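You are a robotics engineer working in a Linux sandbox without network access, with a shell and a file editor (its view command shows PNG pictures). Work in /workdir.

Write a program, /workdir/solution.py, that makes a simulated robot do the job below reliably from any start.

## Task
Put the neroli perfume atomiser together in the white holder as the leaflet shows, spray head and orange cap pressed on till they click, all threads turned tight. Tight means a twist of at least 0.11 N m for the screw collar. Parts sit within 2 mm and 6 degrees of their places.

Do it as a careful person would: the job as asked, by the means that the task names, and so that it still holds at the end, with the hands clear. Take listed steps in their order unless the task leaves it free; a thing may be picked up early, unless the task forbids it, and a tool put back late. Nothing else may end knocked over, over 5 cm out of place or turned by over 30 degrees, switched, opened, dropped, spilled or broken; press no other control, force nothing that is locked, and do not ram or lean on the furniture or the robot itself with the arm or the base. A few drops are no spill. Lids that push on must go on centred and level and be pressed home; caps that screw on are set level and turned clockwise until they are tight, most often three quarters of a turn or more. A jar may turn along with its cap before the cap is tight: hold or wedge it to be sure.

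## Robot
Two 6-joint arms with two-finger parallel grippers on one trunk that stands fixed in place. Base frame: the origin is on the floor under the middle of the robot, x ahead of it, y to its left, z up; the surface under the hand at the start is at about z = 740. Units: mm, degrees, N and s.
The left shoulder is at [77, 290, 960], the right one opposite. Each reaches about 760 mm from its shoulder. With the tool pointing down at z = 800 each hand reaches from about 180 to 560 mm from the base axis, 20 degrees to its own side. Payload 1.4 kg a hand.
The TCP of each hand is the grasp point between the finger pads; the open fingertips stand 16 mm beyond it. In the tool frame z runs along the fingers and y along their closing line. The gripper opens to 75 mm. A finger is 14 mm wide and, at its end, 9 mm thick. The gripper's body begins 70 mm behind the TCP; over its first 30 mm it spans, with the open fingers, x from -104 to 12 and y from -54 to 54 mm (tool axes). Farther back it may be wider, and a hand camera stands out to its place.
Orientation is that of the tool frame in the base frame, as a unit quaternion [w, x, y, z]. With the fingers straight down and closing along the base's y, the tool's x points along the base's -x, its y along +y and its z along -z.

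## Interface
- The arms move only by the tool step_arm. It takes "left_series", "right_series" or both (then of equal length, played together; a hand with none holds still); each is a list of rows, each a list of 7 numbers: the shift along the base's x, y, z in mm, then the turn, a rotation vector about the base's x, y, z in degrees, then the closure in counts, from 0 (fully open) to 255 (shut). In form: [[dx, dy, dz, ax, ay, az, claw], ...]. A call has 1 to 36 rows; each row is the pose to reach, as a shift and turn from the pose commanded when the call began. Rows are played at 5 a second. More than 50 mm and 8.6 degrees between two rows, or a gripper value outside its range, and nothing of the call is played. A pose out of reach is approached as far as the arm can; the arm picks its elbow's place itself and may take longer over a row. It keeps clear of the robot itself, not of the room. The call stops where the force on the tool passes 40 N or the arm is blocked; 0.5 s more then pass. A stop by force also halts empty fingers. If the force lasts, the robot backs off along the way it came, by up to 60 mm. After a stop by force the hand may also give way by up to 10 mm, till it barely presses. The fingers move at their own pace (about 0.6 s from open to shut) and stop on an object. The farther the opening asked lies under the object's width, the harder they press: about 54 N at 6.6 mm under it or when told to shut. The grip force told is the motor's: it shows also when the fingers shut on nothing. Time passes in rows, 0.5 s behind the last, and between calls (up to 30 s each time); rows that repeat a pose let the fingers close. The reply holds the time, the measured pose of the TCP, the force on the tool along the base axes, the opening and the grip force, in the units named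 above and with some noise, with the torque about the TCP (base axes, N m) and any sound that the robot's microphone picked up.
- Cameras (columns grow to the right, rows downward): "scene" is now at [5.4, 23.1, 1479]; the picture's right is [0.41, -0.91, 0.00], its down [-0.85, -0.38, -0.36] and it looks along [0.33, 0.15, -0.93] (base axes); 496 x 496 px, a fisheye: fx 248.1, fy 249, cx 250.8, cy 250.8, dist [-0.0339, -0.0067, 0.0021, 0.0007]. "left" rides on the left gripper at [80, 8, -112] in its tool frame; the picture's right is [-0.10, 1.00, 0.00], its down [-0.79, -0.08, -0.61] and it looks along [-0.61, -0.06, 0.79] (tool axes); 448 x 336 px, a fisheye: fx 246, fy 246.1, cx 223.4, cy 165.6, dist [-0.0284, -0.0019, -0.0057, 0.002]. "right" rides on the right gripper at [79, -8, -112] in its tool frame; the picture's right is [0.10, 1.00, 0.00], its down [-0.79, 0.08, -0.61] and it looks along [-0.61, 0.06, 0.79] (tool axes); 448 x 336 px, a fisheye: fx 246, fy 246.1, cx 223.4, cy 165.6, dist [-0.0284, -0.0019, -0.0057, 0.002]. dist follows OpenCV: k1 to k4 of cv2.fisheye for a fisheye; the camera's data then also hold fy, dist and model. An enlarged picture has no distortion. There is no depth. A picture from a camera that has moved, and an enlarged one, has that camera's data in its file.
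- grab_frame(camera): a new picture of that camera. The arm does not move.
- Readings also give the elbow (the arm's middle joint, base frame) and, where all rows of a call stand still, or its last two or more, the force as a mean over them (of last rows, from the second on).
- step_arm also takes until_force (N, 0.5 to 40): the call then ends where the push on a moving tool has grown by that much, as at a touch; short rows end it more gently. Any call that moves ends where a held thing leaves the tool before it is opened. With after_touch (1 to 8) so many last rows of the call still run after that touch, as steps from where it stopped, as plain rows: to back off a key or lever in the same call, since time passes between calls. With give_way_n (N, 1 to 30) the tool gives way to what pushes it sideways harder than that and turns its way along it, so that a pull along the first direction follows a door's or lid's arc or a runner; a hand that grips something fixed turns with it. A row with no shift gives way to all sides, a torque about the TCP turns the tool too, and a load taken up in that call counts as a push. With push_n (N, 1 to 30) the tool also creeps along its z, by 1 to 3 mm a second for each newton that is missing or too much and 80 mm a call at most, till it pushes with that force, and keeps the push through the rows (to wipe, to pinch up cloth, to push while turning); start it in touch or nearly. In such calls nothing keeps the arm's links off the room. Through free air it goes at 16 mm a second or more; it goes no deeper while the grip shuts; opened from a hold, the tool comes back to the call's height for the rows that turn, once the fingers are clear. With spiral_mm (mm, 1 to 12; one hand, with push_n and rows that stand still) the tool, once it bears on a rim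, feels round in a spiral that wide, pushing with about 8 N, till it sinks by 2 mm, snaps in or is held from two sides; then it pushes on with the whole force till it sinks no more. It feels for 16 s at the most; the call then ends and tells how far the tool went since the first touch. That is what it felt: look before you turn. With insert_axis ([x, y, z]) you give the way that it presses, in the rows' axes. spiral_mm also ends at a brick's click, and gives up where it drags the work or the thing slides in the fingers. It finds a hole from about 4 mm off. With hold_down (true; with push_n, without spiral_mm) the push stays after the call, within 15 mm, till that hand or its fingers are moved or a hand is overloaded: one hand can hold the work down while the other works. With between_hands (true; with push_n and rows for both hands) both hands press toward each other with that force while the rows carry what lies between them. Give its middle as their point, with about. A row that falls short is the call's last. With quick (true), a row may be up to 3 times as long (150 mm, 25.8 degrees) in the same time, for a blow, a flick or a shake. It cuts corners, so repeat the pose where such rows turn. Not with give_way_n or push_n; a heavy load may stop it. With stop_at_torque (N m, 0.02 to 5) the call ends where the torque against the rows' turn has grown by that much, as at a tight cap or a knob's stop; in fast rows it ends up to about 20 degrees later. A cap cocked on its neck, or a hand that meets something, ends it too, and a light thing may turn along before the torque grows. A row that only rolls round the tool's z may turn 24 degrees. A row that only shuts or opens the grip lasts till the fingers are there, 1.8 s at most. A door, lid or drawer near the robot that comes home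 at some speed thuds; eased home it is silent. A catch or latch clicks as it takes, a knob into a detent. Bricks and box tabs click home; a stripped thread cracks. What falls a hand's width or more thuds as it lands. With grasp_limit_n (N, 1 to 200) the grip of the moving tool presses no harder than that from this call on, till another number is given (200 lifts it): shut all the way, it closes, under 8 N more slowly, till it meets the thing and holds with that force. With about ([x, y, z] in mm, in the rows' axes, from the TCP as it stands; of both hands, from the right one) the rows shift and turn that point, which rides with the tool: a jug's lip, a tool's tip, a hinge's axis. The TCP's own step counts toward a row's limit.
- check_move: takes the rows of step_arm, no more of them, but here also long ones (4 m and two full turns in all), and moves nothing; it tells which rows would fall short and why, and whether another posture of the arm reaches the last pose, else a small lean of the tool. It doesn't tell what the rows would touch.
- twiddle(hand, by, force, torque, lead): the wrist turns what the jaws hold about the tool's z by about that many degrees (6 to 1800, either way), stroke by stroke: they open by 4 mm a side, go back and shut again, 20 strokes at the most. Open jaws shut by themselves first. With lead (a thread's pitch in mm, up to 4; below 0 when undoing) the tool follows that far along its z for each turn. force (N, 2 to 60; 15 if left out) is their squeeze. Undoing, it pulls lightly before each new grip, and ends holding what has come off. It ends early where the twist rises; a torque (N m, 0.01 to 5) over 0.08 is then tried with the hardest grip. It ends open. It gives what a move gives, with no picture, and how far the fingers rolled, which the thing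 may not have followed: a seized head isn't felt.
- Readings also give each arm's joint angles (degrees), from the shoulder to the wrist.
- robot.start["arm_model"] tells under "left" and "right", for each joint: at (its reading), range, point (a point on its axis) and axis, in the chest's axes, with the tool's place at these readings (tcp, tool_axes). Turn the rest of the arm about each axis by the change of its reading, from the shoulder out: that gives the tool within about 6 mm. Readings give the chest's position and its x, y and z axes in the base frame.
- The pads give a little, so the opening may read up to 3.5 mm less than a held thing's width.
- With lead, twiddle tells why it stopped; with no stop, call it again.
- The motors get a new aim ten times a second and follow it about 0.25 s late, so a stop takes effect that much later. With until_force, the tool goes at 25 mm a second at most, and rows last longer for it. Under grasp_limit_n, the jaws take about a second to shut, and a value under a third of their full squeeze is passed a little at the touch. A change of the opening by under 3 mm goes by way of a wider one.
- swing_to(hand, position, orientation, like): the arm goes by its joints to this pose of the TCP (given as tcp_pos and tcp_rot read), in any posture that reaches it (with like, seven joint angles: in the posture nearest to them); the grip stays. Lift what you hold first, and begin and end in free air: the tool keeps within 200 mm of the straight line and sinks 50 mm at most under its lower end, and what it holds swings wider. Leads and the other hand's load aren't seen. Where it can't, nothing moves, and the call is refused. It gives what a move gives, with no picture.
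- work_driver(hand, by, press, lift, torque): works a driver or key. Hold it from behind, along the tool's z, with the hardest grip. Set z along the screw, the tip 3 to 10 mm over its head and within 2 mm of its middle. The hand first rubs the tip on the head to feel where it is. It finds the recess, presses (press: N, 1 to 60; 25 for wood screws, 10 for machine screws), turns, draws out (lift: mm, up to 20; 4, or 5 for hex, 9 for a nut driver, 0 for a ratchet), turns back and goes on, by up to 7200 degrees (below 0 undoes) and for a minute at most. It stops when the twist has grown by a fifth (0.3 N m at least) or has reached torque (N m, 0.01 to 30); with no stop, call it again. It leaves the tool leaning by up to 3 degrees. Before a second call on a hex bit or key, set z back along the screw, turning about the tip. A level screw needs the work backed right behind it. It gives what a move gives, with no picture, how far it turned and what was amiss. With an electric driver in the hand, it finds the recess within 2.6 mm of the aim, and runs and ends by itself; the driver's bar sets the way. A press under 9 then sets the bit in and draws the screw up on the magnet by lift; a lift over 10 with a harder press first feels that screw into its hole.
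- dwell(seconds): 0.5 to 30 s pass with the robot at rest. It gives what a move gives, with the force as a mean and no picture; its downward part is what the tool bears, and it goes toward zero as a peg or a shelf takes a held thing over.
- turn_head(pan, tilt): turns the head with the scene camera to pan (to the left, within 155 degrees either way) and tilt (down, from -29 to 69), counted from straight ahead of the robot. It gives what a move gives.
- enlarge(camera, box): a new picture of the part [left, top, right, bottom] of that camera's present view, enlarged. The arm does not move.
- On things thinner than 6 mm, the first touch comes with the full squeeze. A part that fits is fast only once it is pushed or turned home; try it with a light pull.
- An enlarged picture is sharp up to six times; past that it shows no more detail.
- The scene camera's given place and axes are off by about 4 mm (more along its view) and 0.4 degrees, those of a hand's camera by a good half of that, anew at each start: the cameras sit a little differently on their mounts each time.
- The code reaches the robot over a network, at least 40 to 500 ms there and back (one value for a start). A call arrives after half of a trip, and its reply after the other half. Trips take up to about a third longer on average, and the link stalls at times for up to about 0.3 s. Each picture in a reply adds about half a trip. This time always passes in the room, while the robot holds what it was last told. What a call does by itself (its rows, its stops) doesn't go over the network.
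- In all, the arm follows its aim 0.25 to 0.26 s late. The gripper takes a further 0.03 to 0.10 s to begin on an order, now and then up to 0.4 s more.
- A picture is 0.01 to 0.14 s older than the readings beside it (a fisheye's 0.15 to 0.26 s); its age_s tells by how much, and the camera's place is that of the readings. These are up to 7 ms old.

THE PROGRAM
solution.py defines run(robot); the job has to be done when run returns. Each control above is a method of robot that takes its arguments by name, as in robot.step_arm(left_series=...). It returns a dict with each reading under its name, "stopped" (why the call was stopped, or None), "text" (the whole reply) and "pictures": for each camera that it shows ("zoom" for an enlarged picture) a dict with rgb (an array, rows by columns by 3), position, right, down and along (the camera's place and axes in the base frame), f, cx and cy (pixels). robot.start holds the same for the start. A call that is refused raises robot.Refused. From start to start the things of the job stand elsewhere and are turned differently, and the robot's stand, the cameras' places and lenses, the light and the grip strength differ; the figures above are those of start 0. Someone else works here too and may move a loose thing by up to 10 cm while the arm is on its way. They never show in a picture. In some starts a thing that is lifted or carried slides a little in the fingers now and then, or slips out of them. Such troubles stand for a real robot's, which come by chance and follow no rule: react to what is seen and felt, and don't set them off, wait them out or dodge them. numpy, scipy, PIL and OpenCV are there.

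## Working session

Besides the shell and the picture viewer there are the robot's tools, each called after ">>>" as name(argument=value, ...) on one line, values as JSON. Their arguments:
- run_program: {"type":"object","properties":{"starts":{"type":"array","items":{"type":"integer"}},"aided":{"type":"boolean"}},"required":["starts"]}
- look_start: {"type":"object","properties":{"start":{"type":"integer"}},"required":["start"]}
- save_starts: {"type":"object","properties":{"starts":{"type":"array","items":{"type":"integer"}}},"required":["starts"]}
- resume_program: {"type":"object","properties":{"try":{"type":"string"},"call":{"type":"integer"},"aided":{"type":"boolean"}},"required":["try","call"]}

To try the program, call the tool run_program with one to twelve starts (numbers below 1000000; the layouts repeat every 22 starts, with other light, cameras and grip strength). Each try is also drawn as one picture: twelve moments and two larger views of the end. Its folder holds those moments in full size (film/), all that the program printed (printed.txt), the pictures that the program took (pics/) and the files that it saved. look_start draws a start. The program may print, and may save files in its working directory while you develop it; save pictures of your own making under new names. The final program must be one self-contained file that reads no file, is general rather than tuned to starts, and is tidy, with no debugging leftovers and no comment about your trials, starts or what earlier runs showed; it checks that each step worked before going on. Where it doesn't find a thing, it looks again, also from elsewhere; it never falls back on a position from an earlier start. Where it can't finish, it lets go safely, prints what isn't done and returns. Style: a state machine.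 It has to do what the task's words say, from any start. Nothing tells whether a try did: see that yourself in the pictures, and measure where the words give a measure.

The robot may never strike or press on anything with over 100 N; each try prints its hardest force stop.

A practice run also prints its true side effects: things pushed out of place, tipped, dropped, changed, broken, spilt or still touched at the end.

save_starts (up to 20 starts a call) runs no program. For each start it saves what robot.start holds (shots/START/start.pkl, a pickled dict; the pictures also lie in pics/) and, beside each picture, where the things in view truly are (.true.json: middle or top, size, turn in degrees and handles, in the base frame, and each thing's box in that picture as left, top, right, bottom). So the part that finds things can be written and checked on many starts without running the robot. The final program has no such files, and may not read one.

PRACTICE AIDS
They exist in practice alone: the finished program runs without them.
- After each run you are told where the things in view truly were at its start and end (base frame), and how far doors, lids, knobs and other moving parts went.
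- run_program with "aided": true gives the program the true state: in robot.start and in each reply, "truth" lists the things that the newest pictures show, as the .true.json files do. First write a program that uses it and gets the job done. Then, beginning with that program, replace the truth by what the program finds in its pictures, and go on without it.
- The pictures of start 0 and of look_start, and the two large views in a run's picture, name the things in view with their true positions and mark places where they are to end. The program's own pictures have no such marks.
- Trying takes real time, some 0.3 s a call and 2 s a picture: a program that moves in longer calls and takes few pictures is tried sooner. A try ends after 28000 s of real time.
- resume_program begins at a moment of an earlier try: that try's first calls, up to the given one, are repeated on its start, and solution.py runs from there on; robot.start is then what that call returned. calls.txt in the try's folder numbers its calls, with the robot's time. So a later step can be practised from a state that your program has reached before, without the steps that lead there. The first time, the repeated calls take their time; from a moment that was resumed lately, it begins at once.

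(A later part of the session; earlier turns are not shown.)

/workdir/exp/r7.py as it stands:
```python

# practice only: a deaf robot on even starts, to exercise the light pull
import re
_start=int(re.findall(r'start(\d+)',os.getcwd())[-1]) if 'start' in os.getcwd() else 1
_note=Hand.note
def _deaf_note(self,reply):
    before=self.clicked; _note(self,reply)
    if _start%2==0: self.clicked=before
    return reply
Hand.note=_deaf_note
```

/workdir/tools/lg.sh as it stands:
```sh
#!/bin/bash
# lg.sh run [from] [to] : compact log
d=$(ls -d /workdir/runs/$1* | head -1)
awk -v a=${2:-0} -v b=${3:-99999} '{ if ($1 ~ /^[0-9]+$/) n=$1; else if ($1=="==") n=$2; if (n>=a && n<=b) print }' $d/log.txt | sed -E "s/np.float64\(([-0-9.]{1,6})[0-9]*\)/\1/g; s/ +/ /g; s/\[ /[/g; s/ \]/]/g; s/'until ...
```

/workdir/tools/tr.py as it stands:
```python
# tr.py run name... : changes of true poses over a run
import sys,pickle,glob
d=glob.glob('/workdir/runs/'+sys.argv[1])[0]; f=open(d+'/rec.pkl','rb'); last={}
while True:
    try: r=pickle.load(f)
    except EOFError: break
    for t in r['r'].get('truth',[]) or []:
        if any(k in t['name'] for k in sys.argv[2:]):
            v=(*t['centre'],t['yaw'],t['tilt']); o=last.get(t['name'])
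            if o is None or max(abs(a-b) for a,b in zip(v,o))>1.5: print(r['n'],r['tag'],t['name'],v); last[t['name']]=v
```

```bash
cd /workdir; n=$(grep -E "^== [0-9]+ insert collar" runs/028_start132/log.txt | head -1 | cut -d' ' -f2); tools/lg.sh 028_start132 $n $((n+44)) | cut -c1-170; tools/py tools/tr.py 028_start132 "screw collar" "spray pump" 2>/dev/null | awk -v n=$n '$1>=n-3 && $1<=n+44' | cut -c1-80
```

```text
 186 fit collar s=0.76 n=457 d=[0.2 -0.1 -0.2 0.2 0.1 -0.] sig=[2.8 1.5 2.9 2. 3.7 1.2] f=1054 dist=150
 186 fit pump s=0.48 n=235 d=[-0.3 -1.4 0.4 0.2 -0.1 -0.] sig=[0.7 0.7 0.4 0.3 0.3 0.2] f=1054 dist=166
 186 fit pump s=0.65 n=235 d=[-0.9 -2.3 0.6 -0. -0.1 0.] sig=[2.6 2.6 2.5 0.5 0.5 0.4] f=1054 dist=166
== 186 insert collar t=267 rss=317 cpu=30
 187 l 2x[0.4 -2.4 -7.9 -0.2 0.1 -0.3 255.] -> [468.6 22.3 874.2] F[-0.2 -0.7 0.2] T[-0.03, 0.05, -0.01] w22.5 g25.2
 188 l 2x[0.5 1. -6.7 -0.1 -0.1 0.1 255.] {uf: 12} -> [467.6 23.3 866.6] F[-2. 1. 0.5] T[0.04, 0.02, 0.0] w22.5 g25.0
 189 l 2x[-0.1 0.1 -7.6 0. -0. 0. 255.] {uf: 12} -> [469.2 22.6 860.1] F[0.9 -0.5 0.9] T[-0.02, 0.03, -0.03] w22.5 g25.8
 190 fit white holder s=0.82 n=417 d=[0.4 1.1 0. 0. 0. -0.] sig=[1. 1. 0.8 0.4 0.4 0.4] f=559 dist=191
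 191 fit collar s=0.77 n=577 d=[0. -0. -0. -0. 0. -0.] sig=[2.8 1.5 2.9 2. 3.7 1.2] f=1328 dist=150
 191 fit pump s=0.99 n=80 d=[1.2 -0.3 0.7 0.1 0.2 0.] sig=[0.7 0.7 0.4 0.3 0.3 0.2] f=1328 dist=153
hover [-1.3 -1.5 71. -0.2 0.1 -101.3]
 192 l 1x[0.4 0.7 -2.6 0.1 0.2 0. 255.] -> [469.5 22.7 856.6] F[0.3 0.3 2.2] T[0.02, -0.02, 0.03] w22.5 g24.9
 193 l 1x[-0.2 -0.2 -4.9 -0. 0. -0.1 255.] {uf: 12} -> [469.5 22.1 852.4] F[0.7 0.2 -0.1] T[0.01, 0.0, -0.02] w22.5 g25.6
 194 l 1x[0.2 0.3 -4.2 -0. -0. 0. 255.] {uf: 12} -> [471. 22. 852.] F[0. -0.6 2.8] T[0.02, 0.05, 0.0] w22.5 g25.4
 195 l 2x[-5.6 3.3 -8. 1. 1.4 -0. 255.] {uf: 12} -> [471.5 22.6 851.3] F[-2.1 1.7 2.7] T[0.02, -0.05, -0.02] w22.5 g25.7
 196 l 2x[4.3 -1.4 5.2 -0.6 -0.9 0.1 255.] -> [471.5 22. 851.9] F[-1. -0.8 3.2] T[0.02, 0.03, -0.02] w22.5 g25.2
== 196 judge collar t=285 rss=317 cpu=32
 197 fit white holder s=0.82 n=429 d=[0.6 -0.7 0.1 -0.1 0. 0.] sig=[0.6 0.6 0.6 0.2 0.2 0.2] f=536 dist=182
 198 fit collar s=0.76 n=567 d=[-0.3 0.2 0.1 0.5 1. -0.] sig=[2.8 1.5 2.9 2. 3.7 1.2] f=1330 dist=150
inserted 2.75 [-2.2 -3.4 63.1 0.8 0.2 -101.3] pump [-0.4 -1.4]
== 198 back_off collar t=290 rss=317 cpu=32
 199 l 2x[3.7 -3.6 6.3 -0.7 -1. -0. 255.] -> [471.3 20.6 852.5] F[2. -1.1 1.5] T[0.01, 0.07, -0.01] w22.5 g25.1
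 200 l 2x[1.5 -2.1 15.5 -0.4 -0.7 -0.2 255.] -> [471.6 21. 857.7] F[-0.2 0. -1.] T[-0.01, 0.01, 0.01] w22.5 g25.3
 201 l 1x[-1. -0.2 1.2 0. -0.1 0. 255.] -> [471.2 20.5 860.1] F[-0.3 1. -0.8] T[0.0, -0.01, 0.0] w22.5 g25.4
== 201 insert collar t=294 rss=317 cpu=32
 202 l 1x[-0.7 5.2 -1.9 -0.6 -0.6 0.6 255.] -> [471.4 22.7 862.8] F[1.2 -0.9 0.] T[-0.02, 0.03, 0.01] w22.5 g25.3
 203 l 1x[-2.3 0.4 -5.2 0.4 0.4 -0.2 255.] -> [469.2 24.3 859.6] F[-0.1 -0.1 0.] T[-0.01, -0.01, 0.03] w22.5 g25.3
 204 fit white holder s=0.82 n=413 d=[-0. -0.4 0.2 -0.1 0. 0.] sig=[0.8 0.8 0.7 0.2 0.2 0.2] f=552 dist=189
 205 fit collar s=0.76 n=582 d=[-0. 0. 0. -0. 0. -0.] sig=[2.8 1.5 2.9 2. 3.7 1.2] f=1330 dist=150
hover [-1.6 -0.2 70.6 -0. 0.2 -101.4]
 206 l 1x[0.5 0.8 -3.1 0.1 0. 0.1 255.] -> [468.8 24.4 857.2] F[0.4 0. 0.5] T[0.04, 0.0, 0.03] w22.5 g24.9
 207 l 1x[0.6 -0.9 1. 0. 0.1 -0.1 255.] -> [469.1 24.6 857.7] F[-0.3 0.6 -0.2] T[-0.02, -0.04, 0.0] w22.5 g25.2
 208 l 1x[-0.1 -1.3 0.1 0.2 0.1 -0.1 255.] -> [468.5 23.6 858.] F[-0.6 -0.1 -0.2] T[-0.01, -0.01, 0.01] w22.5 g25.6
 209 l 1x[1.4 0.5 0. -0.3 0. 0.2 255.] -> [470.3 24. 859.5] F[-0.4 0.7 1.1] T[-0.01, -0.02, 0.03] w22.5 g25.0
 210 l 1x[-1.4 -0.7 -3.7 -0. -0. -0.2 255.] {uf: 12} -> [470.4 21.3 857.] F[1.5 -1.4 -0.2] T[0.03, 0.05, 0.04] w22.5 g25.3
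 211 l 2x[0.5 0.8 -2.5 0. -0. 0.1 255.] {uf: 12} -> [470.8 22.8 855.1] F[0. -0.6 0.5] T[0.02, 0.0, 0.03] w22.5 g25.1
 212 l 1x[-0. -0. -1.9 -0. 0. 0. 255.] {uf: 12} -> [470.7 22.4 852.1] F[-0.4 0. -0.4] T[0.04, 0.01, 0.0] w22.5 g24.9
 213 l 1x[0. 0.1 -3. 0. -0. 0. 255.] {uf: 12} -> [471.7 22.1 852.] F[-0.1 0. 3.2] T[0.02, 0.04, -0.01] w22.5 g24.9
 214 l 2x[-5.5 3.7 -7.9 1. 1.5 0. 255.] {uf: 12} -> [471.8 23.1 851.3] F[-0.6 0.6 2.] T[0.0, 0.0, 0.05] w22.5 g25.2
 215 l 2x[4.2 -1.8 5.3 -0.6 -0.8 0. 255.] -> [472. 22.1 851.7] F[-1.9 0. 2.7] T[0.02, 0.05, 0.02] w22.5 g25.2
== 215 judge collar t=311 rss=317 cpu=33
 216 fit white holder s=0.82 n=422 d=[-0.7 0.7 -0.3 0. 0. -0.] sig=[0.8 0.8 0.8 0.2 0.2 0.2] f=531 dist=180
 217 fit collar s=0.76 n=586 d=[-0.2 0.1 0. 0.4 0.8 -0.] sig=[2.8 1.5 2.9 2. 3.7 1.2] f=1330 dist=150
inserted 3.41 [-1.2 -4.7 63.6 0.5 0.3 -101.3] pump [-0.4 -1.4]
== 217 back_off collar t=315 rss=317 cpu=34
 218 l 2x[4.1 -3.6 6.5 -0.8 -0.9 -0.1 255.] -> [471.9 21.3 852.6] F[0.7 0. 2.3] T[0.03, 0.07, 0.0] w22.5 g25.3
 219 l 2x[1.6 -1.9 15. -0.3 -0.7 -0.1 255.] -> [472.2 22.5 857.] F[-0.1 0.5 -0.3] T[0.03, -0.05, -0.01] w22.5 g25.4
 220 l 1x[-0.9 -1.8 2.1 0. -0.1 -0.2 255.] -> [472. 20.5 860.4] F[0.5 -0.5 -0.9] T[-0.03, 0.01, -0.03] w22.5 g25.2
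== 220 insert collar t=319 rss=317 cpu=34
 221 l 1x[-3.8 2.1 -2.6 -0.2 -0.4 0.2 255.] -> [469.4 22.2 862.8] F[1.5 0.5 -0.3] T[0.0, 0.04, 0.01] w22.5 g25.1
 222 l 1x[-1.1 0.6 -5.9 0.3 0.5 0. 255.] -> [468.4 22.8 859.7] F[0. -0.4 0.3] T[-0.01, 0.02, -0.03] w22.5 g25.9
 223 fit white holder s=0.82 n=406 d=[-0.6 -0.1 0.4 -0. 0. -0.1] sig=[0.8 0.8 0.7 0.2 0.2 0.2] f=550 dist=188
 224 fit collar s=0.74 n=588 d=[-0. 0. 0. 0. 0. -0.] sig=[2.8 1.5 2.8 2. 3.7 1.2] f=1330 dist=149
 224 fit pump s=0.99 n=81 d=[0.6 -0.8 0.4 0.1 0.1 0.] sig=[0.6 0.6 0.4 0.3 0.3 0.2] f=1330 dist=154
hover [-0.9 -0.8 71.2 -0.1 0.2 -101.4]
 225 l 1x[2.8 -2.9 1. -0.2 -0.3 0.1 255.] -> [470.3 20.7 860.2] F[-1.3 0.2 0.] T[-0.02, 0.01, 0.0] w22.5 g25.3
 226 l 1x[-2.1 1.6 -3.5 0.2 0.5 0.1 255.] -> [471.2 21.6 858.3] F[-1.8 1.1 0.4] T[0.02, -0.06, 0.03] w22.5 g25.1
 227 l 1x[-1.6 -0.1 1.2 0.1 0.1 0. 255.] -> [469.9 20.3 858.7] F[-0.3 0.1 0.6] T[-0.01, 0.01, 0.01] w22.5 g25.1
 228 l 1x[-0.1 0.7 -0.7 0.2 0.1 0.1 255.] -> [467.7 21.2 857.5] F[-1. 0.2 -0.4] T[0.0, 0.0, -0.02] w22.5 g24.9
 229 l 1x[1.6 1.2 -5.1 -0.1 -0.1 0.3 255.] {uf: 12} -> [471.1 21.9 855.2] F[-1.7 0.7 0.3] T[0.02, 0.04, 0.0] w22.5 g25.4
 230 l 1x[-1. -1.5 -2.3 0.1 -0. -0.4 255.] {uf: 12} -> [470. 20.2 852.1] F[-0.2 -0.1 0.7] T[-0.03, -0.01, -0.01] w22.5 g25.1
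183 carry screw collar (472.0, 25.0, 879.0, -129.0, 0)
184 carry screw collar (471.0, 26.0, 868.0, -129.0, 0)
187 insert screw collar (472.0, 24.0, 860.0, -129.0, 0)
188 insert screw collar (470.0, 24.0, 852.0, -129.0, 0)
189 insert screw collar (472.0, 24.0, 846.0, -129.0, 0)
192 insert screw collar (472.0, 23.0, 843.0, -129.0, 0)
193 insert screw collar (472.0, 23.0, 839.0, -129.0, 0)
196 insert spray pump (472.0, 25.0, 804.0, -143.0, 0)
196 insert screw collar (474.0, 22.0, 838.0, -129.0, 1)
200 back_off spray pump (471.0, 25.0, 804.0, -150.0, 1)
200 back_off screw collar (474.0, 22.0, 843.0, -129.0, 1)
201 back_off screw collar (474.0, 22.0, 845.0, -129.0, 1)
202 insert screw collar (473.0, 22.0, 849.0, -129.0, 0)
203 insert screw collar (471.0, 24.0, 845.0, -129.0, 0)
206 insert screw collar (471.0, 24.0, 843.0, -129.0, 0)
209 insert screw collar (472.0, 23.0, 846.0, -129.0, 0)
210 insert screw collar (473.0, 23.0, 843.0, -129.0, 0)
211 insert screw collar (473.0, 23.0, 841.0, -129.0, 0)
212 insert screw collar (473.0, 23.0, 838.0, -129.0, 0)
219 back_off screw collar (474.0, 22.0, 843.0, -129.0, 1)
220 back_off spray pump (470.0, 25.0, 805.0, -150.0, 5)
220 back_off screw collar (475.0, 22.0, 846.0, -129.0, 1)
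221 insert spray pump (471.0, 25.0, 804.0, -150.0, 0)
221 insert screw collar (472.0, 24.0, 848.0, -129.0, 0)
222 insert screw collar (471.0, 24.0, 846.0, -129.0, 0)
225 insert screw collar (473.0, 22.0, 846.0, -129.0, 0)
226 insert spray pump (471.0, 25.0, 804.0, -150.0, 2)
228 insert spray pump (471.0, 24.0, 804.0, -149.0, 0)
228 insert screw collar (471.0, 22.0, 844.0, -129.0, 0)
229 insert screw collar (473.0, 21.0, 842.0, -129.0, 0)
230 insert screw collar (473.0, 21.0, 838.0, -129.0, 0)
```

>>> run_program(starts=[156,158,160,155,157,159,161,163,171,173], aided=true)

```text
start 156: the program ran to its end; ended at 668 s after 512 calls; force stops 0; side effects: none; picture: runs/029_start156/film.png
truly, at the start (base frame, mm): neroli flask middle [508.0, -250.0, 780.0], turned 170.0 degrees; screw collar middle [691.0, -45.0, 748.0], turned -154.0 degrees; spray head middle [429.0, -113.0, 747.0], turned 67.0 degrees; perfume overcap middle [393.0, -193.0, 761.0], turned -158.0 degrees; red lipstick refill middle [486.0, 146.0, 779.0], turned -90.0 degrees; orange lipstick refill middle [486.0, 194.0, 779.0], turned -90.0 degrees; pink lipstick refill middle [534.0, 146.0, 779.0], turned -90.0 degrees; refill holder middle [510.0, 170.0, 754.0], turned -90.0 degrees; purple lipstick refill middle [534.0, 194.0, 779.0], turned -90.0 degrees; cream header sign middle [630.0, 140.0, 795.0], turned -90.0 degrees; pump holder middle [604.0, -110.0, 781.0], turned -77.0 degrees; slotted sign holder middle [630.0, 140.0, 749.0], turned -90.0 degrees
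truly, at the end (base frame, mm): neroli flask middle [520.0, -126.0, 788.0], turned 90.0 degrees; screw collar middle [520.0, -126.0, 826.0], turned -134.0 degrees; spray head middle [520.0, -126.0, 849.0], turned 40.0 degrees; perfume overcap middle [520.0, -126.0, 842.0], turned -145.0 degrees; black tester stand middle [520.0, 490.0, 753.0], turned -90.0 degrees; orange lipstick refill middle [486.0, 194.0, 779.0], turned -90.0 degrees; red lipstick refill middle [486.0, 146.0, 779.0], turned -90.0 degrees
Done: the atomiser is put together.

start 158: the program ran to its end; ended at 682 s after 561 calls; force stops 0; side effects: none; picture: runs/029_start158/film.png
truly, at the start (base frame, mm): neroli flask middle [347.0, 127.0, 780.0], turned 113.0 degrees; spray pump middle [468.0, 112.0, 797.0], turned -112.0 degrees; screw collar middle [509.0, -144.0, 748.0], turned 84.0 degrees; spray head middle [551.0, 7.0, 747.0], turned -147.0 degrees; perfume overcap middle [529.0, -45.0, 761.0], turned -160.0 degrees; pump holder middle [468.0, 112.0, 781.0], turned -112.0 degrees; red lipstick refill middle [436.0, 246.0, 779.0], turned -90.0 degrees; orange lipstick refill middle [436.0, 294.0, 779.0], turned -90.0 degrees; pink lipstick refill middle [484.0, 246.0, 779.0], turned -90.0 degrees; refill holder middle [460.0, 270.0, 754.0], turned -90.0 degrees; purple lipstick refill middle [484.0, 294.0, 779.0], turned -90.0 degrees; cream header sign middle [580.0, 240.0, 795.0], turned -90.0 degrees; slotted sign holder middle [580.0, 240.0, 749.0], turned -90.0 degrees
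truly, at the end (base frame, mm): neroli flask middle [470.0, -26.0, 788.0], turned 90.0 degrees; spray pump middle [469.0, -26.0, 804.0], turned -114.0 degrees; screw collar middle [470.0, -26.0, 826.0], turned 96.0 degrees; spray head middle [469.0, -26.0, 849.0], turned -112.0 degrees; perfume overcap middle [470.0, -26.0, 842.0], turned -130.0 degrees; orange lipstick refill middle [436.0, 294.0, 779.0], turned -90.0 degrees; purple lipstick refill middle [484.0, 294.0, 779.0], turned -90.0 degrees; refill holder middle [460.0, 270.0, 754.0], turned -90.0 degrees; black tester stand middle [470.0, 590.0, 753.0], turned -90.0 degrees; pump holder middle [468.0, 112.0, 781.0], turned -112.0 degrees; cream header sign middle [580.0, 240.0, 795.0], turned -90.0 degrees
Done: the atomiser is put together.

start 160: the program ran to its end; ended at 568 s after 435 calls; force stops 0; side effects: none; picture: runs/029_start160/film.png
truly, at the start (base frame, mm): neroli flask middle [454.0, -268.0, 780.0], turned -126.0 degrees; spray pump middle [572.0, -272.0, 797.0], turned -146.0 degrees; screw collar middle [417.0, -222.0, 748.0], turned -5.0 degrees; spray head middle [319.0, -222.0, 747.0], turned 121.0 degrees; perfume overcap middle [306.0, -455.0, 761.0], turned 60.0 degrees; pump holder middle [572.0, -272.0, 781.0], turned -146.0 degrees; red lipstick refill middle [624.0, -134.0, 779.0], turned -135.0 degrees; orange lipstick refill middle [658.0, -100.0, 779.0], turned -135.0 degrees; leaflet middle [674.0, -496.0, 873.0], turned -133.0 degrees; pink lipstick refill middle [658.0, -168.0, 779.0], turned -135.0 degrees; refill holder middle [658.0, -134.0, 754.0], turned -135.0 degrees
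truly, at the end (base frame, mm): neroli flask middle [456.0, -350.0, 788.0], turned -135.0 degrees; screw collar middle [456.0, -350.0, 826.0], turned -16.0 degrees; spray head middle [457.0, -349.0, 849.0], turned 71.0 degrees; perfume overcap middle [456.0, -350.0, 842.0], turned 120.0 degrees; supply carton middle [233.0, -849.0, 785.0], turned -131.0 degrees
Done: the atomiser is put together.

start 155: the program ran to its end; ended at 501 s after 421 calls; force stops 0; side effects: none; picture: runs/029_start155/film.png
truly, at the start (base frame, mm): neroli flask middle [421.0, 184.0, 780.0], turned 72.0 degrees; spray pump middle [563.0, 44.0, 797.0], turned -65.0 degrees; screw collar middle [306.0, -123.0, 748.0], turned -130.0 degrees; spray head middle [391.0, 36.0, 747.0], turned -145.0 degrees; perfume overcap middle [553.0, -36.0, 761.0], turned 123.0 degrees; red lipstick refill middle [436.0, 296.0, 779.0], turned -90.0 degrees; pink lipstick refill middle [484.0, 296.0, 779.0], turned -90.0 degrees; orange lipstick refill middle [436.0, 344.0, 779.0], turned -90.0 degrees; refill holder middle [460.0, 320.0, 754.0], turned -90.0 degrees; pump holder middle [563.0, 44.0, 781.0], turned -65.0 degrees; purple lipstick refill middle [484.0, 344.0, 779.0], turned -90.0 degrees; cream header sign middle [580.0, 290.0, 795.0], turned -90.0 degrees; slotted sign holder middle [580.0, 290.0, 749.0], turned -90.0 degrees
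truly, at the end (base frame, mm): neroli flask middle [469.0, 24.0, 788.0], turned 90.0 degrees; spray pump middle [469.0, 24.0, 804.0], turned -81.0 degrees; screw collar middle [469.0, 24.0, 826.0], turned -108.0 degrees; spray head middle [469.0, 24.0, 849.0], turned -113.0 degrees; perfume overcap middle [469.0, 24.0, 842.0], turned 87.0 degrees; orange lipstick refill middle [436.0, 344.0, 779.0], turned -90.0 degrees; red lipstick refill middle [436.0, 296.0, 779.0], turned -90.0 degrees; purple lipstick refill middle [484.0, 344.0, 779.0], turned -90.0 degrees; refill holder middle [460.0, 320.0, 754.0], turned -90.0 degrees; black tester stand middle [470.0, 640.0, 753.0], turned -90.0 degrees; cream header sign middle [580.0, 290.0, 795.0], turned -90.0 degrees
Done: the atomiser is put together.

start 157: the program ran to its end; ended at 501 s after 406 calls; force stops 0; side effects: none; picture: runs/029_start157/film.png
truly, at the start (base frame, mm): neroli flask middle [424.0, -215.0, 780.0], turned -147.0 degrees; screw collar middle [286.0, -346.0, 748.0], turned -56.0 degrees; spray head middle [573.0, -306.0, 747.0], turned -136.0 degrees; perfume overcap middle [516.0, -464.0, 761.0], turned 152.0 degrees; pump holder middle [537.0, -181.0, 781.0], turned -96.0 degrees; red lipstick refill middle [588.0, -99.0, 779.0], turned -135.0 degrees; orange lipstick refill middle [622.0, -65.0, 779.0], turned -135.0 degrees; pink lipstick refill middle [622.0, -133.0, 779.0], turned -135.0 degrees; refill holder middle [622.0, -99.0, 754.0], turned -135.0 degrees; purple lipstick refill middle [656.0, -99.0, 779.0], turned -135.0 degrees; leaflet middle [676.0, -549.0, 873.0], turned -141.0 degrees
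truly, at the end (base frame, mm): neroli flask middle [421.0, -314.0, 788.0], turned -135.0 degrees; screw collar middle [421.0, -314.0, 826.0], turned 4.0 degrees; perfume overcap middle [421.0, -314.0, 842.0], turned 152.0 degrees; supply carton middle [198.0, -813.0, 785.0], turned -131.0 degrees
340 approach the orange cap isn't where it was seen
Done: the atomiser is put together.

start 159: the program ran to its end; ended at 530 s after 369 calls; force stops 0; side effects: none; picture: runs/029_start159/film.png
truly, at the start (base frame, mm): neroli flask middle [452.0, -321.0, 780.0], turned 135.0 degrees; spray pump middle [559.0, -286.0, 797.0], turned -159.0 degrees; screw collar middle [324.0, -201.0, 748.0], turned -146.0 degrees; spray head middle [497.0, -406.0, 747.0], turned -167.0 degrees; perfume overcap middle [422.0, -438.0, 761.0], turned 30.0 degrees; red lipstick refill middle [553.0, -64.0, 779.0], turned -135.0 degrees; pump holder middle [559.0, -286.0, 781.0], turned -159.0 degrees; orange lipstick refill middle [587.0, -30.0, 779.0], turned -135.0 degrees; pink lipstick refill middle [587.0, -98.0, 779.0], turned -135.0 degrees; refill holder middle [587.0, -64.0, 754.0], turned -135.0 degrees; purple lipstick refill middle [621.0, -64.0, 779.0], turned -135.0 degrees; leaflet middle [645.0, -503.0, 873.0], turned -128.0 degrees; cream header sign middle [651.0, -170.0, 795.0], turned -135.0 degrees
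truly, at the end (base frame, mm): neroli flask middle [386.0, -279.0, 788.0], turned 44.0 degrees; spray pump middle [386.0, -279.0, 804.0], turned -157.0 degrees; screw collar middle [386.0, -279.0, 826.0], turned 179.0 degrees; perfume overcap middle [386.0, -279.0, 842.0], turned 54.0 degrees; supply carton middle [163.0, -778.0, 785.0], turned -131.0 degrees
Done: the atomiser is put together.

start 161: the program ran to its end; ended at 555 s after 441 calls; force stops 0; side effects: none; picture: runs/029_start161/film.png
truly, at the start (base frame, mm): neroli flask middle [505.0, -353.0, 780.0], turned 6.0 degrees; screw collar middle [391.0, -218.0, 748.0], turned 80.0 degrees; spray head middle [294.0, -433.0, 747.0], turned 177.0 degrees; perfume overcap middle [387.0, -543.0, 761.0], turned -9.0 degrees; pump holder middle [547.0, -223.0, 781.0], turned -142.0 degrees; red lipstick refill middle [588.0, -99.0, 779.0], turned -135.0 degrees; orange lipstick refill middle [622.0, -65.0, 779.0], turned -135.0 degrees; pink lipstick refill middle [622.0, -133.0, 779.0], turned -135.0 degrees; refill holder middle [622.0, -99.0, 754.0], turned -135.0 degrees; purple lipstick refill middle [656.0, -99.0, 779.0], turned -135.0 degrees; leaflet middle [683.0, -514.0, 873.0], turned -125.0 degrees
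truly, at the end (base frame, mm): neroli flask middle [421.0, -315.0, 788.0], turned 44.0 degrees; screw collar middle [421.0, -315.0, 826.0], turned 68.0 degrees; spray head middle [421.0, -315.0, 849.0], turned -124.0 degrees; perfume overcap middle [421.0, -315.0, 842.0], turned 27.0 degrees; supply carton middle [198.0, -813.0, 785.0], turned -131.0 degrees
Done: the atomiser is put together.

start 163: the program ran to its end; ended at 774 s after 525 calls; force stops 0; side effects: none; picture: runs/029_start163/film.png
truly, at the start (base frame, mm): neroli flask middle [567.0, -279.0, 780.0], turned -76.0 degrees; spray pump middle [507.0, -187.0, 797.0], turned -132.0 degrees; screw collar middle [500.0, -425.0, 748.0], turned 45.0 degrees; spray head middle [332.0, -253.0, 747.0], turned -12.0 degrees; perfume overcap middle [416.0, -237.0, 761.0], turned 103.0 degrees; pump holder middle [507.0, -187.0, 781.0], turned -132.0 degrees; red lipstick refill middle [588.0, -99.0, 779.0], turned -135.0 degrees; orange lipstick refill middle [622.0, -65.0, 779.0], turned -135.0 degrees; pink lipstick refill middle [622.0, -133.0, 779.0], turned -135.0 degrees; refill holder middle [622.0, -99.0, 754.0], turned -135.0 degrees; purple lipstick refill middle [656.0, -99.0, 779.0], turned -135.0 degrees; leaflet middle [730.0, -507.0, 873.0], turned -139.0 degrees
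truly, at the end (base frame, mm): neroli flask middle [421.0, -315.0, 788.0], turned -136.0 degrees; screw collar middle [421.0, -315.0, 826.0], turned 56.0 degrees; spray head middle [421.0, -315.0, 849.0], turned -48.0 degrees; perfume overcap middle [421.0, -315.0, 842.0], turned 77.0 degrees; supply carton middle [198.0, -813.0, 785.0], turned -131.0 degrees
443 approach the orange cap isn't where it was seen
Done: the atomiser is put together.

start 171: the program ran to its end; ended at 715 s after 447 calls; force stops 0; side effects: none; picture: runs/029_start171/film.png
truly, at the start (base frame, mm): neroli flask middle [484.0, -99.0, 780.0], turned -37.0 degrees; spray pump middle [541.0, 171.0, 797.0], turned -69.0 degrees; screw collar middle [472.0, 58.0, 748.0], turned 37.0 degrees; spray head middle [574.0, 242.0, 747.0], turned 109.0 degrees; perfume overcap middle [590.0, -52.0, 761.0], turned -128.0 degrees; red lipstick refill middle [486.0, 296.0, 779.0], turned -90.0 degrees; pump holder middle [541.0, 171.0, 781.0], turned -69.0 degrees; orange lipstick refill middle [486.0, 344.0, 779.0], turned -90.0 degrees; pink lipstick refill middle [534.0, 296.0, 779.0], turned -90.0 degrees; refill holder middle [510.0, 320.0, 754.0], turned -90.0 degrees; purple lipstick refill middle [534.0, 344.0, 779.0], turned -90.0 degrees; cream header sign middle [630.0, 290.0, 795.0], turned -90.0 degrees; slotted sign holder middle [630.0, 290.0, 749.0], turned -90.0 degrees
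truly, at the end (base frame, mm): neroli flask middle [520.0, 24.0, 788.0], turned -90.0 degrees; spray pump middle [520.0, 24.0, 804.0], turned -93.0 degrees; screw collar middle [520.0, 24.0, 826.0], turned 19.0 degrees; spray head middle [520.0, 24.0, 849.0], turned 62.0 degrees; perfume overcap middle [520.0, 24.0, 842.0], turned -116.0 degrees; orange lipstick refill middle [486.0, 344.0, 779.0], turned -90.0 degrees; refill holder middle [510.0, 320.0, 754.0], turned -90.0 degrees
Done: the atomiser is put together.

start 173: the program ran to its end; ended at 623 s after 476 calls; force stops 0; side effects: none; picture: runs/029_start173/film.png
truly, at the start (base frame, mm): neroli flask middle [401.0, -182.0, 780.0], turned 12.0 degrees; spray pump middle [592.0, -372.0, 797.0], turned -152.0 degrees; screw collar middle [389.0, -512.0, 748.0], turned 1.0 degrees; perfume overcap middle [400.0, -422.0, 761.0], turned -59.0 degrees; pump holder middle [592.0, -372.0, 781.0], turned -152.0 degrees; red lipstick refill middle [659.0, -99.0, 779.0], turned -135.0 degrees
truly, at the end (base frame, mm): neroli flask middle [491.0, -315.0, 788.0], turned -136.0 degrees; screw collar middle [491.0, -315.0, 826.0], turned 40.0 degrees; perfume overcap middle [491.0, -315.0, 842.0], turned -56.0 degrees; supply carton middle [269.0, -813.0, 785.0], turned -131.0 degrees
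410 approach the orange cap isn't where it was seen
Done: the atomiser is put together.
```

```bash
cd /workdir; grep -E "^pulled|^pressed" runs/029_start1{56,58,60}/log.txt | cut -c6-; tools/py tools/st.py 029 | cut -c1-200; grep -h "^placed" runs/029*/log.txt | awk '{k=$2" "$3; if(NF==3)k=$2; a[k]=a[k]" "sprintf("%.1f",$NF)} END{for(k in a)print k":"a[k]}'; cat src/a_geom.py src/c_arm.py | head -210
```

```text
029_start156/log.txt:pressed 23 False
029_start156/log.txt:pulled 9.01453401137303 11.019294181022701
029_start156/log.txt:pressed 23 False
029_start156/log.txt:pulled 9.528200123601778 9.35258358674264
029_start158/log.txt:pressed 19 False
029_start158/log.txt:pulled 9.87913041112563 11.626309724247903
029_start158/log.txt:pressed 23 False
029_start158/log.txt:pulled 10.210032460272487 11.266541457873814
029_start158/log.txt:pressed 23 False
029_start158/log.txt:pulled 9.444429780729138 10.30878466567799
029_start158/log.txt:pressed 23 False
029_start158/log.txt:pulled 11.017692652348387 12.8661397971199
029_start158/log.txt:pressed 23 False
029_start158/log.txt:pulled 6.848690248292087 8.506882051362822
029_start160/log.txt:pressed 23 False
029_start160/log.txt:pulled 10.773075336977627 10.392418176717001
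029_start160/log.txt:pressed 23 False
029_start160/log.txt:pulled 9.283795265218146 10.164664350577596
029 155  | flask: l22i | pump: l35ii | collar: l22i | head: l22ii | cap: r35ii
029 156  | flask: r29i | pump: r35i | collar: r51(c157) | stand:D | collar: r51(c24)D r22i | head: r22i | cap: r22ii
029 157  | flask: r15i | pump: r29ii | collar: r8i | head: r22i | cap: r22! r29i
029 158  | flask: l22i | pump: l29ii | collar: r22i | head: l40i r22i | cap: r22i r22 r22
029 159  | flask: r22i | pump: r29i | collar: r15i | head: r22i | cap: r15i
029 160  | flask: r22i | pump: r29iii | collar: r15i | head: r15i | cap: r15i
029 161  | flask: r15i | pump: r29iiiii | collar: r15ii | head: r15i | cap: r15i
029 163  | flask: r35i | pump: r22iiiiiii | collar: r15i | head: r15i | cap: r35! r15ii
029 171  | flask: r35i | pump: l29i | collar: l40(c23)i | head: l29(c42) | stand:D | head: l40i | cap: r35ii
029 173  | flask: r15i | pump: r35ii | collar: r15ii | head: r51(c22)D r15i | cap: r22! r22i
orange cap: 51.6 52.6 51.9 52.4 52.1 52.5 52.6 53.1 53.0 52.5 52.6 52.7
flask: -20.8 -19.0 -19.3 -19.0 -20.3 -20.4 -19.4 -20.1 -19.9 -19.2
pump: 62.2 62.2 61.7 61.3 61.7 61.2 60.9 62.0 62.1 61.1
spray head: 75.3 74.7 74.7 75.5 74.8 75.0 75.0 75.4 74.6 75.1 75.6
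collar: 50.5 51.1 50.2 51.1 50.9 50.4 51.4 50.8 51.2 51.0
import collections
import functools
import itertools

import cv2
import numpy as np
from scipy.ndimage import maximum_filter, uniform_filter1d
from scipy.spatial import ConvexHull
from scipy.spatial.transform import Rotation

# ---------------------------------------------------------------- geometry

X, Y, Z = np.eye(3)
TABLE_Z = 740.0


def unit(v):
    v = np.asarray(v, float)
    return v / np.linalg.norm(v, axis=-1, keepdims=True)


def turn(vector):
    """Rotation matrix of a rotation vector in degrees."""
    return Rotation.from_rotvec(np.radians(vector)).as_matrix()


def turn_vector(matrix):
    return np.degrees(Rotation.from_matrix(matrix[:3, :3]).as_rotvec())


def turn_between(a, b):
    """The shortest rotation that takes direction a to direction b."""
    a, b = unit(a), unit(b)
    axis = np.cross(a, b)
    size = np.linalg.norm(axis)
    return np.eye(3) if size < 1e-9 else turn(axis / size * np.degrees(np.arctan2(size, a @ b)))


def angle_between(a, b):
    return np.degrees(np.arccos(np.clip(unit(a) @ unit(b), -1, 1)))


def wrap(angle, period=360.0):
    return (angle + period / 2) % period - period / 2


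def pose(place=(0, 0, 0), rotation=None):
    result = np.eye(4)
    result[:3, 3] = place
    if rotation is not None:
        result[:3, :3] = rotation[:3, :3]
    return result


def upright(place, yaw=0.0):
    return pose(place, turn(Z * yaw))


def heading(vector):
    return np.degrees(np.arctan2(vector[1], vector[0]))


def inverse(frame):
    return pose(-frame[:3, :3].T @ frame[:3, 3], frame[:3, :3].T)


def carry(frame, points):
    return np.asarray(points, float) @ frame[:3, :3].T + frame[:3, 3]


def twist(six):
    """The pose made of a shift (mm) and a rotation vector (degrees)."""
    return pose(six[:3], turn(six[3:]))


def twist_of(frame):
    return np.r_[frame[:3, 3], turn_vector(frame)]


def about(point, rotation):
    point = np.asarray(point, float)
    return pose(point - rotation @ point, rotation)


def adjoint(frame):
    """Takes a small shift and turn, given in the axes that this frame is given in, to the frame's own axes."""
    back = frame[:3, :3].T
    return np.block([[back, back @ np.radians(np.cross(np.eye(3), frame[:3, 3])).T], [np.zeros((3, 3)), back]])


def raised(frame, height):
    return pose(Z * height) @ frame


def tilt_of(frame):
    return angle_between(frame[:3, 2], Z)


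def stands(frame):
    return tilt_of(frame) < 20


def lies(frame):
    return 20 <= tilt_of(frame) <= 160


def facing(frame):
    """The heading of a lying thing's axis, or else of its long side."""
    return heading(frame[:3, 2 if lies(frame) else 0])


# ---------------------------------------------------------------- the arm's geometry

SIDES = {"left": 1, "right": -1}
UPPER_ARM, FOREARM, WRIST_LINK, HAND_LENGTH, TCP_OFFSET = 264.0, 252.2, 74.0, 166.3, 44.0
FOREARM_KINK = 13.76
# The plate that the arms stand on, with the margin that they keep from it.
PLATE_FRONT, PLATE_HALF_WIDTH, PLATE_TOP = 182.0, 450.0, 866.0
FINGERS_DOWN = np.diag([-1.0, 1.0, -1.0])


def arm_base(side):
    return np.array([60.0, 300.0 * SIDES[side], 960.0])


def hand_axes(yaw, lean=0.0):
    """Fingers down with the camera on the near side, leaning away from it by lean degrees."""
    return turn(Z * yaw) @ turn(-Y * lean) @ FINGERS_DOWN


def posture(side, tool):
    """The arm's joints for a tool pose: their points and axes, and the room left to the nearest limit."""
    base = arm_base(side)
    x_axis, z_axis = tool[:3, 0], tool[:3, 2]
    wrist = tool[:3, 3] - HAND_LENGTH * z_axis - TCP_OFFSET * x_axis
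    out = unit((wrist - base) * (1, 1, 0))
    across = np.cross(Z, out)
    link = unit(z_axis - (z_axis @ across) * across + 1e-9)
    shoulder, hinge = base + 20 * out, wrist - WRIST_LINK * link
    span = np.linalg.norm(hinge - shoulder)
    bend = np.arccos(np.clip((span ** 2 - UPPER_ARM ** 2 - FOREARM ** 2) / (2 * UPPER_ARM * FOREARM), -1, 1))
    upper = (np.arctan2((hinge - shoulder) @ out, (hinge - shoulder)[2])
             - np.arctan2(FOREARM * np.sin(bend), UPPER_ARM + FOREARM * np.cos(bend)))
    elbow = shoulder + UPPER_ARM * (np.sin(upper) * out + np.cos(upper) * Z)
    swivel = np.cross(across, link)
    pitch = wrap(np.degrees(np.arctan2(link @ out, link[2]) - upper - bend) - FOREARM_KINK)
    sideways = np.degrees(np.arcsin(np.clip(z_axis @ across, -1, 1)))
    roll = np.degrees(np.arctan2(np.cross(swivel, x_axis) @ z_axis, swivel @ x_axis))
    room = min(UPPER_ARM + FOREARM - span, span - 120, 2 * (88 - abs(pitch)), 88 - abs(sideways), 112 - abs(roll))
    return (np.array([base, shoulder, elbow, hinge, wrist, wrist]),
            np.array([Z, across, across, across, swivel, z_axis]), room)


def eased(side, tool, then=lambda tool: tool):
    """The pose that follows from this one, tipped to or from the arm's base and drawn in as far as the arm needs."""
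    out = unit((tool[:3, 3] - arm_base(side)) * (1, 1, 0))
    options = []
    for tip, pull in sorted(itertools.product(range(-36, 37, 6), range(0, 121, 12)), key=lambda pair: np.hypot(2 * pair[0], pair[1])):
        tipped = about(tool[:3, 3], turn(np.cross(out, Z) * tip)) @ tool
        if not tip or angle_between(tipped[:3, 2], -Z) < 50:
            options.append(pose(-pull * out) @ then(tipped))
            if posture(side, options[-1])[2] > 10:
                break
    return max(options, key=lambda option: posture(side, option)[2])


def way_up(side, tool, height):
    """Two poses that lead up from this one: straight as far as the arm reaches, and then eased to the full height."""
    straight = itertools.takewhile(lambda rise: posture(side, raised(tool, rise))[2] > 4, np.linspace(0, height, 9))
    rise = max(straight, default=0)
    return [raised(tool, rise), raised(tool, rise) if rise == height else eased(side, raised(tool, height))]


def arm_blocks(side, tool):
    """Convex blocks that hold the arm's links and its hand, as their corners."""
    cube = 60 * np.array(list(itertools.product((-1, 1), repeat=3)))
    points = [arm_base(side) - 80 * Z, *posture(side, tool)[0][1:5], *carry(tool, [(-50, 0, -80), (50, 0, -100), (0, 0, -25)])]
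    return [np.r_[a + cube, b + cube] for a, b in zip(points, points[1:])]


def joint_effects(side, tool):
    """Shift (mm) and turn (degrees) of the tool for one degree of each joint, as columns."""
    points, axes, _ = posture(side, tool)
    return np.r_[np.radians(np.cross(axes, tool[:3, 3] - points)).T, axes.T]


def with_joints_turned(side, tool, angles):
    points, axes, _ = posture(side, tool)
    for point, axis, angle in zip(points[::-1], axes[::-1], angles[::-1]):
        tool = about(point, turn(axis * angle)) @ tool
    return tool


def joint_turns(joints, start, end):
    """The turns of the joints, with these effects, that lead from one pose to another nearby."""
    change = np.r_[end[:3, 3] - start[:3, 3], turn_vector(end[:3, :3] @ start[:3, :3].T)]
    return np.linalg.solve(joints.T @ joints + 0.01 * np.eye(6), joints.T @ change)
```

```bash
cd /workdir; for s in 163 161 160; do echo $s; grep -E "^inserted|^hover|^== [0-9]+ (carry)" runs/029_start$s/log.txt | cut -c1-110 | awk '/^==/{p=$4; next} p=="pump"{print "   ",$0}' | sed 's/ pump.*//'; done;  n=$(grep -E "^== [0-9]+ insert pump" runs/029_start163/log.txt | sed -n 3p | cut -d' ' -f2); tools/lg.sh 029_start163 $n $((n+18)) | cut -c1-150; tools/py tools/tr.py 029_start163 "spray pump" 2>/dev/null | awk -v n=$n '$1>=n-3 && $1<=n+18' | cut -c1-80
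```

```text
163
    hover [ 0.5 -1.2 81.9  0.2  0.2 -9.5]
    inserted 2.2241389772828746 [ 1.6 -1.6 58.9  0.9  1.  -9.4]
    hover [ 2.4 -1.1 82.7 -0.4 -0.9 -9.1]
    inserted 3.4274237433951846 [ 2.9 -1.9 61.  -0.4 -0.6 -9.2]
    hover [ 1.9 -0.3 82.6  0.2 -0.  -9.2]
    inserted 3.5118985897276804 [ 2.3 -2.6 59.5 -0.4 -0.7 -9.2]
    hover [ 0.1 -1.1 83.4  0.5  0.6 -9.5]
    inserted 4.12193004482335 [ 3.4 -2.3 61.3 -1.  -1.4 -9.5]
    hover [ 0.4 -0.3 83.5  0.3  0.2 -9.4]
    inserted 3.1427558794855335 [ 2.  -2.4 59.1 -0.7 -0.9 -9.3]
    hover [ 0.2 -1.4 83.1  0.4  0.6 -9.2]
    inserted 4.234887505479012 [ 3.1 -2.9 59.4 -0.6 -1.  -9.3]
    hover [ 0.3 -0.4 82.5  0.3  0.6 -9.3]
    inserted 1.7138858618583874 [ 1.6 -0.6 60.7 -1.  -1.5 -9.5]
161
    hover [  1.2  -2.3  80.3   0.3   0.9 -20.9]
    inserted 2.9677886682061 [  2.1  -2.1  60.   -0.2   0.1 -20.7]
    hover [ -0.1   1.   82.7  -0.1  -0.1 -20.8]
    inserted 2.9963209785953877 [  2.3  -1.9  59.8   0.1  -0.  -20.6]
    hover [ -0.4  -0.9  82.5  -0.1  -0.4 -20.7]
    inserted 2.8641449697012074 [  1.9  -2.1  59.8   1.1   1.8 -20.7]
    hover [  0.5   0.4  83.3  -0.6  -0.8 -20.6]
    inserted 3.025461011160933 [  2.4  -1.8  60.1  -0.8  -1.3 -20.7]
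    hover [ -1.1  -0.4  84.2  -0.1  -0.6 -20.7]
    inserted 2.402203190211253 [  1.5  -1.9  60.5  -0.2  -0.8 -20.6]
160
    hover [  0.8  -0.3  81.8  -1.1  -1.5 -20.9]
    inserted 3.1518326105013434 [  2.2  -2.2  60.1   1.    0.9 -20.8]
    hover [  1.2  -1.2  82.7  -0.6  -0.6 -20.8]
    inserted 2.580774948741659 [  1.8  -1.9  60.1   0.1  -0.2 -20.8]
    hover [ -1.   -0.3  81.3  -0.4   0.2 -21.1]
    inserted 1.8259117262367281 [  1.8   0.   60.2   0.3  -0.6 -20.9]
 158 r 3x[-0.5 -1.1 12.1 0.2 0.1 -0.2 255.] -> [414.3 -315. 878.8] F[-0.6 -0.2 -1.] T[0.01, -0.01, 0.03] w10.6 g29.4
== 158 insert pump t=452 rss=324 cpu=26
 159 r 1x[-2.5 -1.7 -1.3 -0.3 0.9 -0.1 255.] -> [413. -316.3 879.6] F[1.1 -0.2 0.8] T[0.0, 0.03, -0.03] w10.6 g28.7
 160 fit white holder s=0.78 n=497 d=[-0.7 -1.2 0.1 -0.2 0. -0.1] sig=[0.9 0.9 0.8 0.2 0.3 0.2] f=646 dist=219
 161 fit pump s=0.87 n=134 d=[0.4 -0.2 -0.3 0.1 0.1 0.] sig=[2.5 2. 3. 2.5 3.3 1.2] f=882 dist=159
hover [1.9 -0.3 82.6 0.2 -0. -9.2]
 162 r 1x[-1.4 -1.7 -2.2 -0.1 -0.3 -0.2 255.] -> [412.5 -317.8 878.5] F[1.1 -0.2 -0.2] T[-0.01, 0.0, 0.01] w10.6 g28.6
 163 r 1x[-1.2 0.8 -6.7 -0. 0.6 0.2 255.] {uf: 12} -> [412.2 -316.8 875.5] F[0.7 0.3 -1.] T[0.02, 0.0, 0.01] w10.6 g29.0
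 164 r 1x[-0. -0.5 -3.1 0.1 0. -0.1 255.] {uf: 12} -> [413.3 -317.8 873.5] F[-0.4 0.3 -0.6] T[0.02, 0.02, -0.02] w10.6 g29.0
 165 r 1x[0. 0.2 -2. 0. 0. 0. 255.] {uf: 12} -> [414.3 -317.7 871.6] F[-0.1 0.8 0.7] T[-0.04, 0.06, -0.01] w10.6 g29.2
 166 r 2x[-0. 0.1 -1.9 0. 0. 0. 255.] {uf: 12} -> [414.9 -316.9 870.4] F[2.7 0.5 0.2] T[-0.01, 0.01, -0.01] w10.6 g28.3
 167 r 2x[-0.8 -0.1 -1.5 0. 0.2 -0. 255.] {uf: 12} -> [415.3 -317.7 869.1] F[0.4 0.2 0.9] T[0.01, 0.02, 0.03] w10.6 g28.8
 168 r 2x[-0.3 0.4 -1.4 -0. 0.1 0.1 255.] {uf: 12} -> [414.9 -316.8 867.2] F[1.2 0.8 0.6] T[0.03, -0.01, -0.01] w10.6 g29.0
 169 r 2x[1.1 -0.3 -1.5 -0. -0.3 -0. 255.] {uf: 12} -> [415.2 -316.9 865.1] F[1.3 0.6 1.3] T[-0.02, 0.01, -0.01] w10.6 g29.0
 170 r 2x[-0. -0.1 -2.1 -0. 0. -0. 255.] {uf: 12} -> [415.2 -316.8 863.5] F[2.4 0.3 0.5] T[0.01, 0.06, 0.03] w10.6 g29.0
 171 r 2x[-1. -0. -1.9 0. 0.2 -0.1 255.] {uf: 12} -> [414.8 -317.8 861.3] F[-0.4 0.2 -0.4] T[-0.01, -0.08, 0.03] w10.6 g28.4
 172 r 2x[-0.3 0.7 -2.3 0. 0.1 0. 255.] {uf: 12} -> [415.1 -316.2 859.4] F[1. 0.3 1.8] T[0.01, -0.03, 0.01] w10.6 g29.3
 173 r 1x[-0.3 -0.7 -0.1 0. 0.1 -0.2 255.] {uf: 12} -> [414.9 -317.3 859.3] F[0.2 1. -0.7] T[-0.03, 0.01, 0.04] w10.6 g28.5
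 174 r 1x[-4.9 0.2 -4.1 0. 1.2 0.2 255.] {uf: 12} -> [413.9 -317.1 857.4] F[0.9 0.3 0.9] T[0.03, 0.02, -0.03] w10.6 g28.6
 175 r 2x[3.4 0.1 1. 0.1 -1. 0.1 255.] -> [414.2 -317.2 856.6] F[0.6 0.7 0.1] T[-0.01, -0.03, 0.01] w10.6 g28.7
== 175 judge pump t=479 rss=324 cpu=26
 176 fit white holder s=0.75 n=521 d=[-0.3 0.4 -0.3 -0. -0. 0.] sig=[0.9 0.9 0.9 0.3 0.3 0.2] f=599 dist=199
157 back_off spray pump (419.0, -314.0, 817.0, -140.0, 1)
158 back_off spray pump (418.0, -313.0, 828.0, -140.0, 1)
159 insert spray pump (416.0, -314.0, 829.0, -140.0, 0)
162 insert spray pump (416.0, -316.0, 828.0, -140.0, 1)
163 insert spray pump (416.0, -316.0, 825.0, -140.0, 1)
165 insert spray pump (418.0, -316.0, 822.0, -140.0, 1)
166 insert spray pump (419.0, -316.0, 820.0, -140.0, 1)
168 insert spray pump (419.0, -316.0, 817.0, -140.0, 1)
169 insert spray pump (419.0, -316.0, 815.0, -140.0, 1)
170 insert spray pump (419.0, -316.0, 813.0, -140.0, 1)
171 insert spray pump (419.0, -316.0, 811.0, -140.0, 1)
172 insert spray pump (419.0, -316.0, 809.0, -140.0, 1)
175 insert spray pump (418.0, -315.0, 806.0, -140.0, 1)
```

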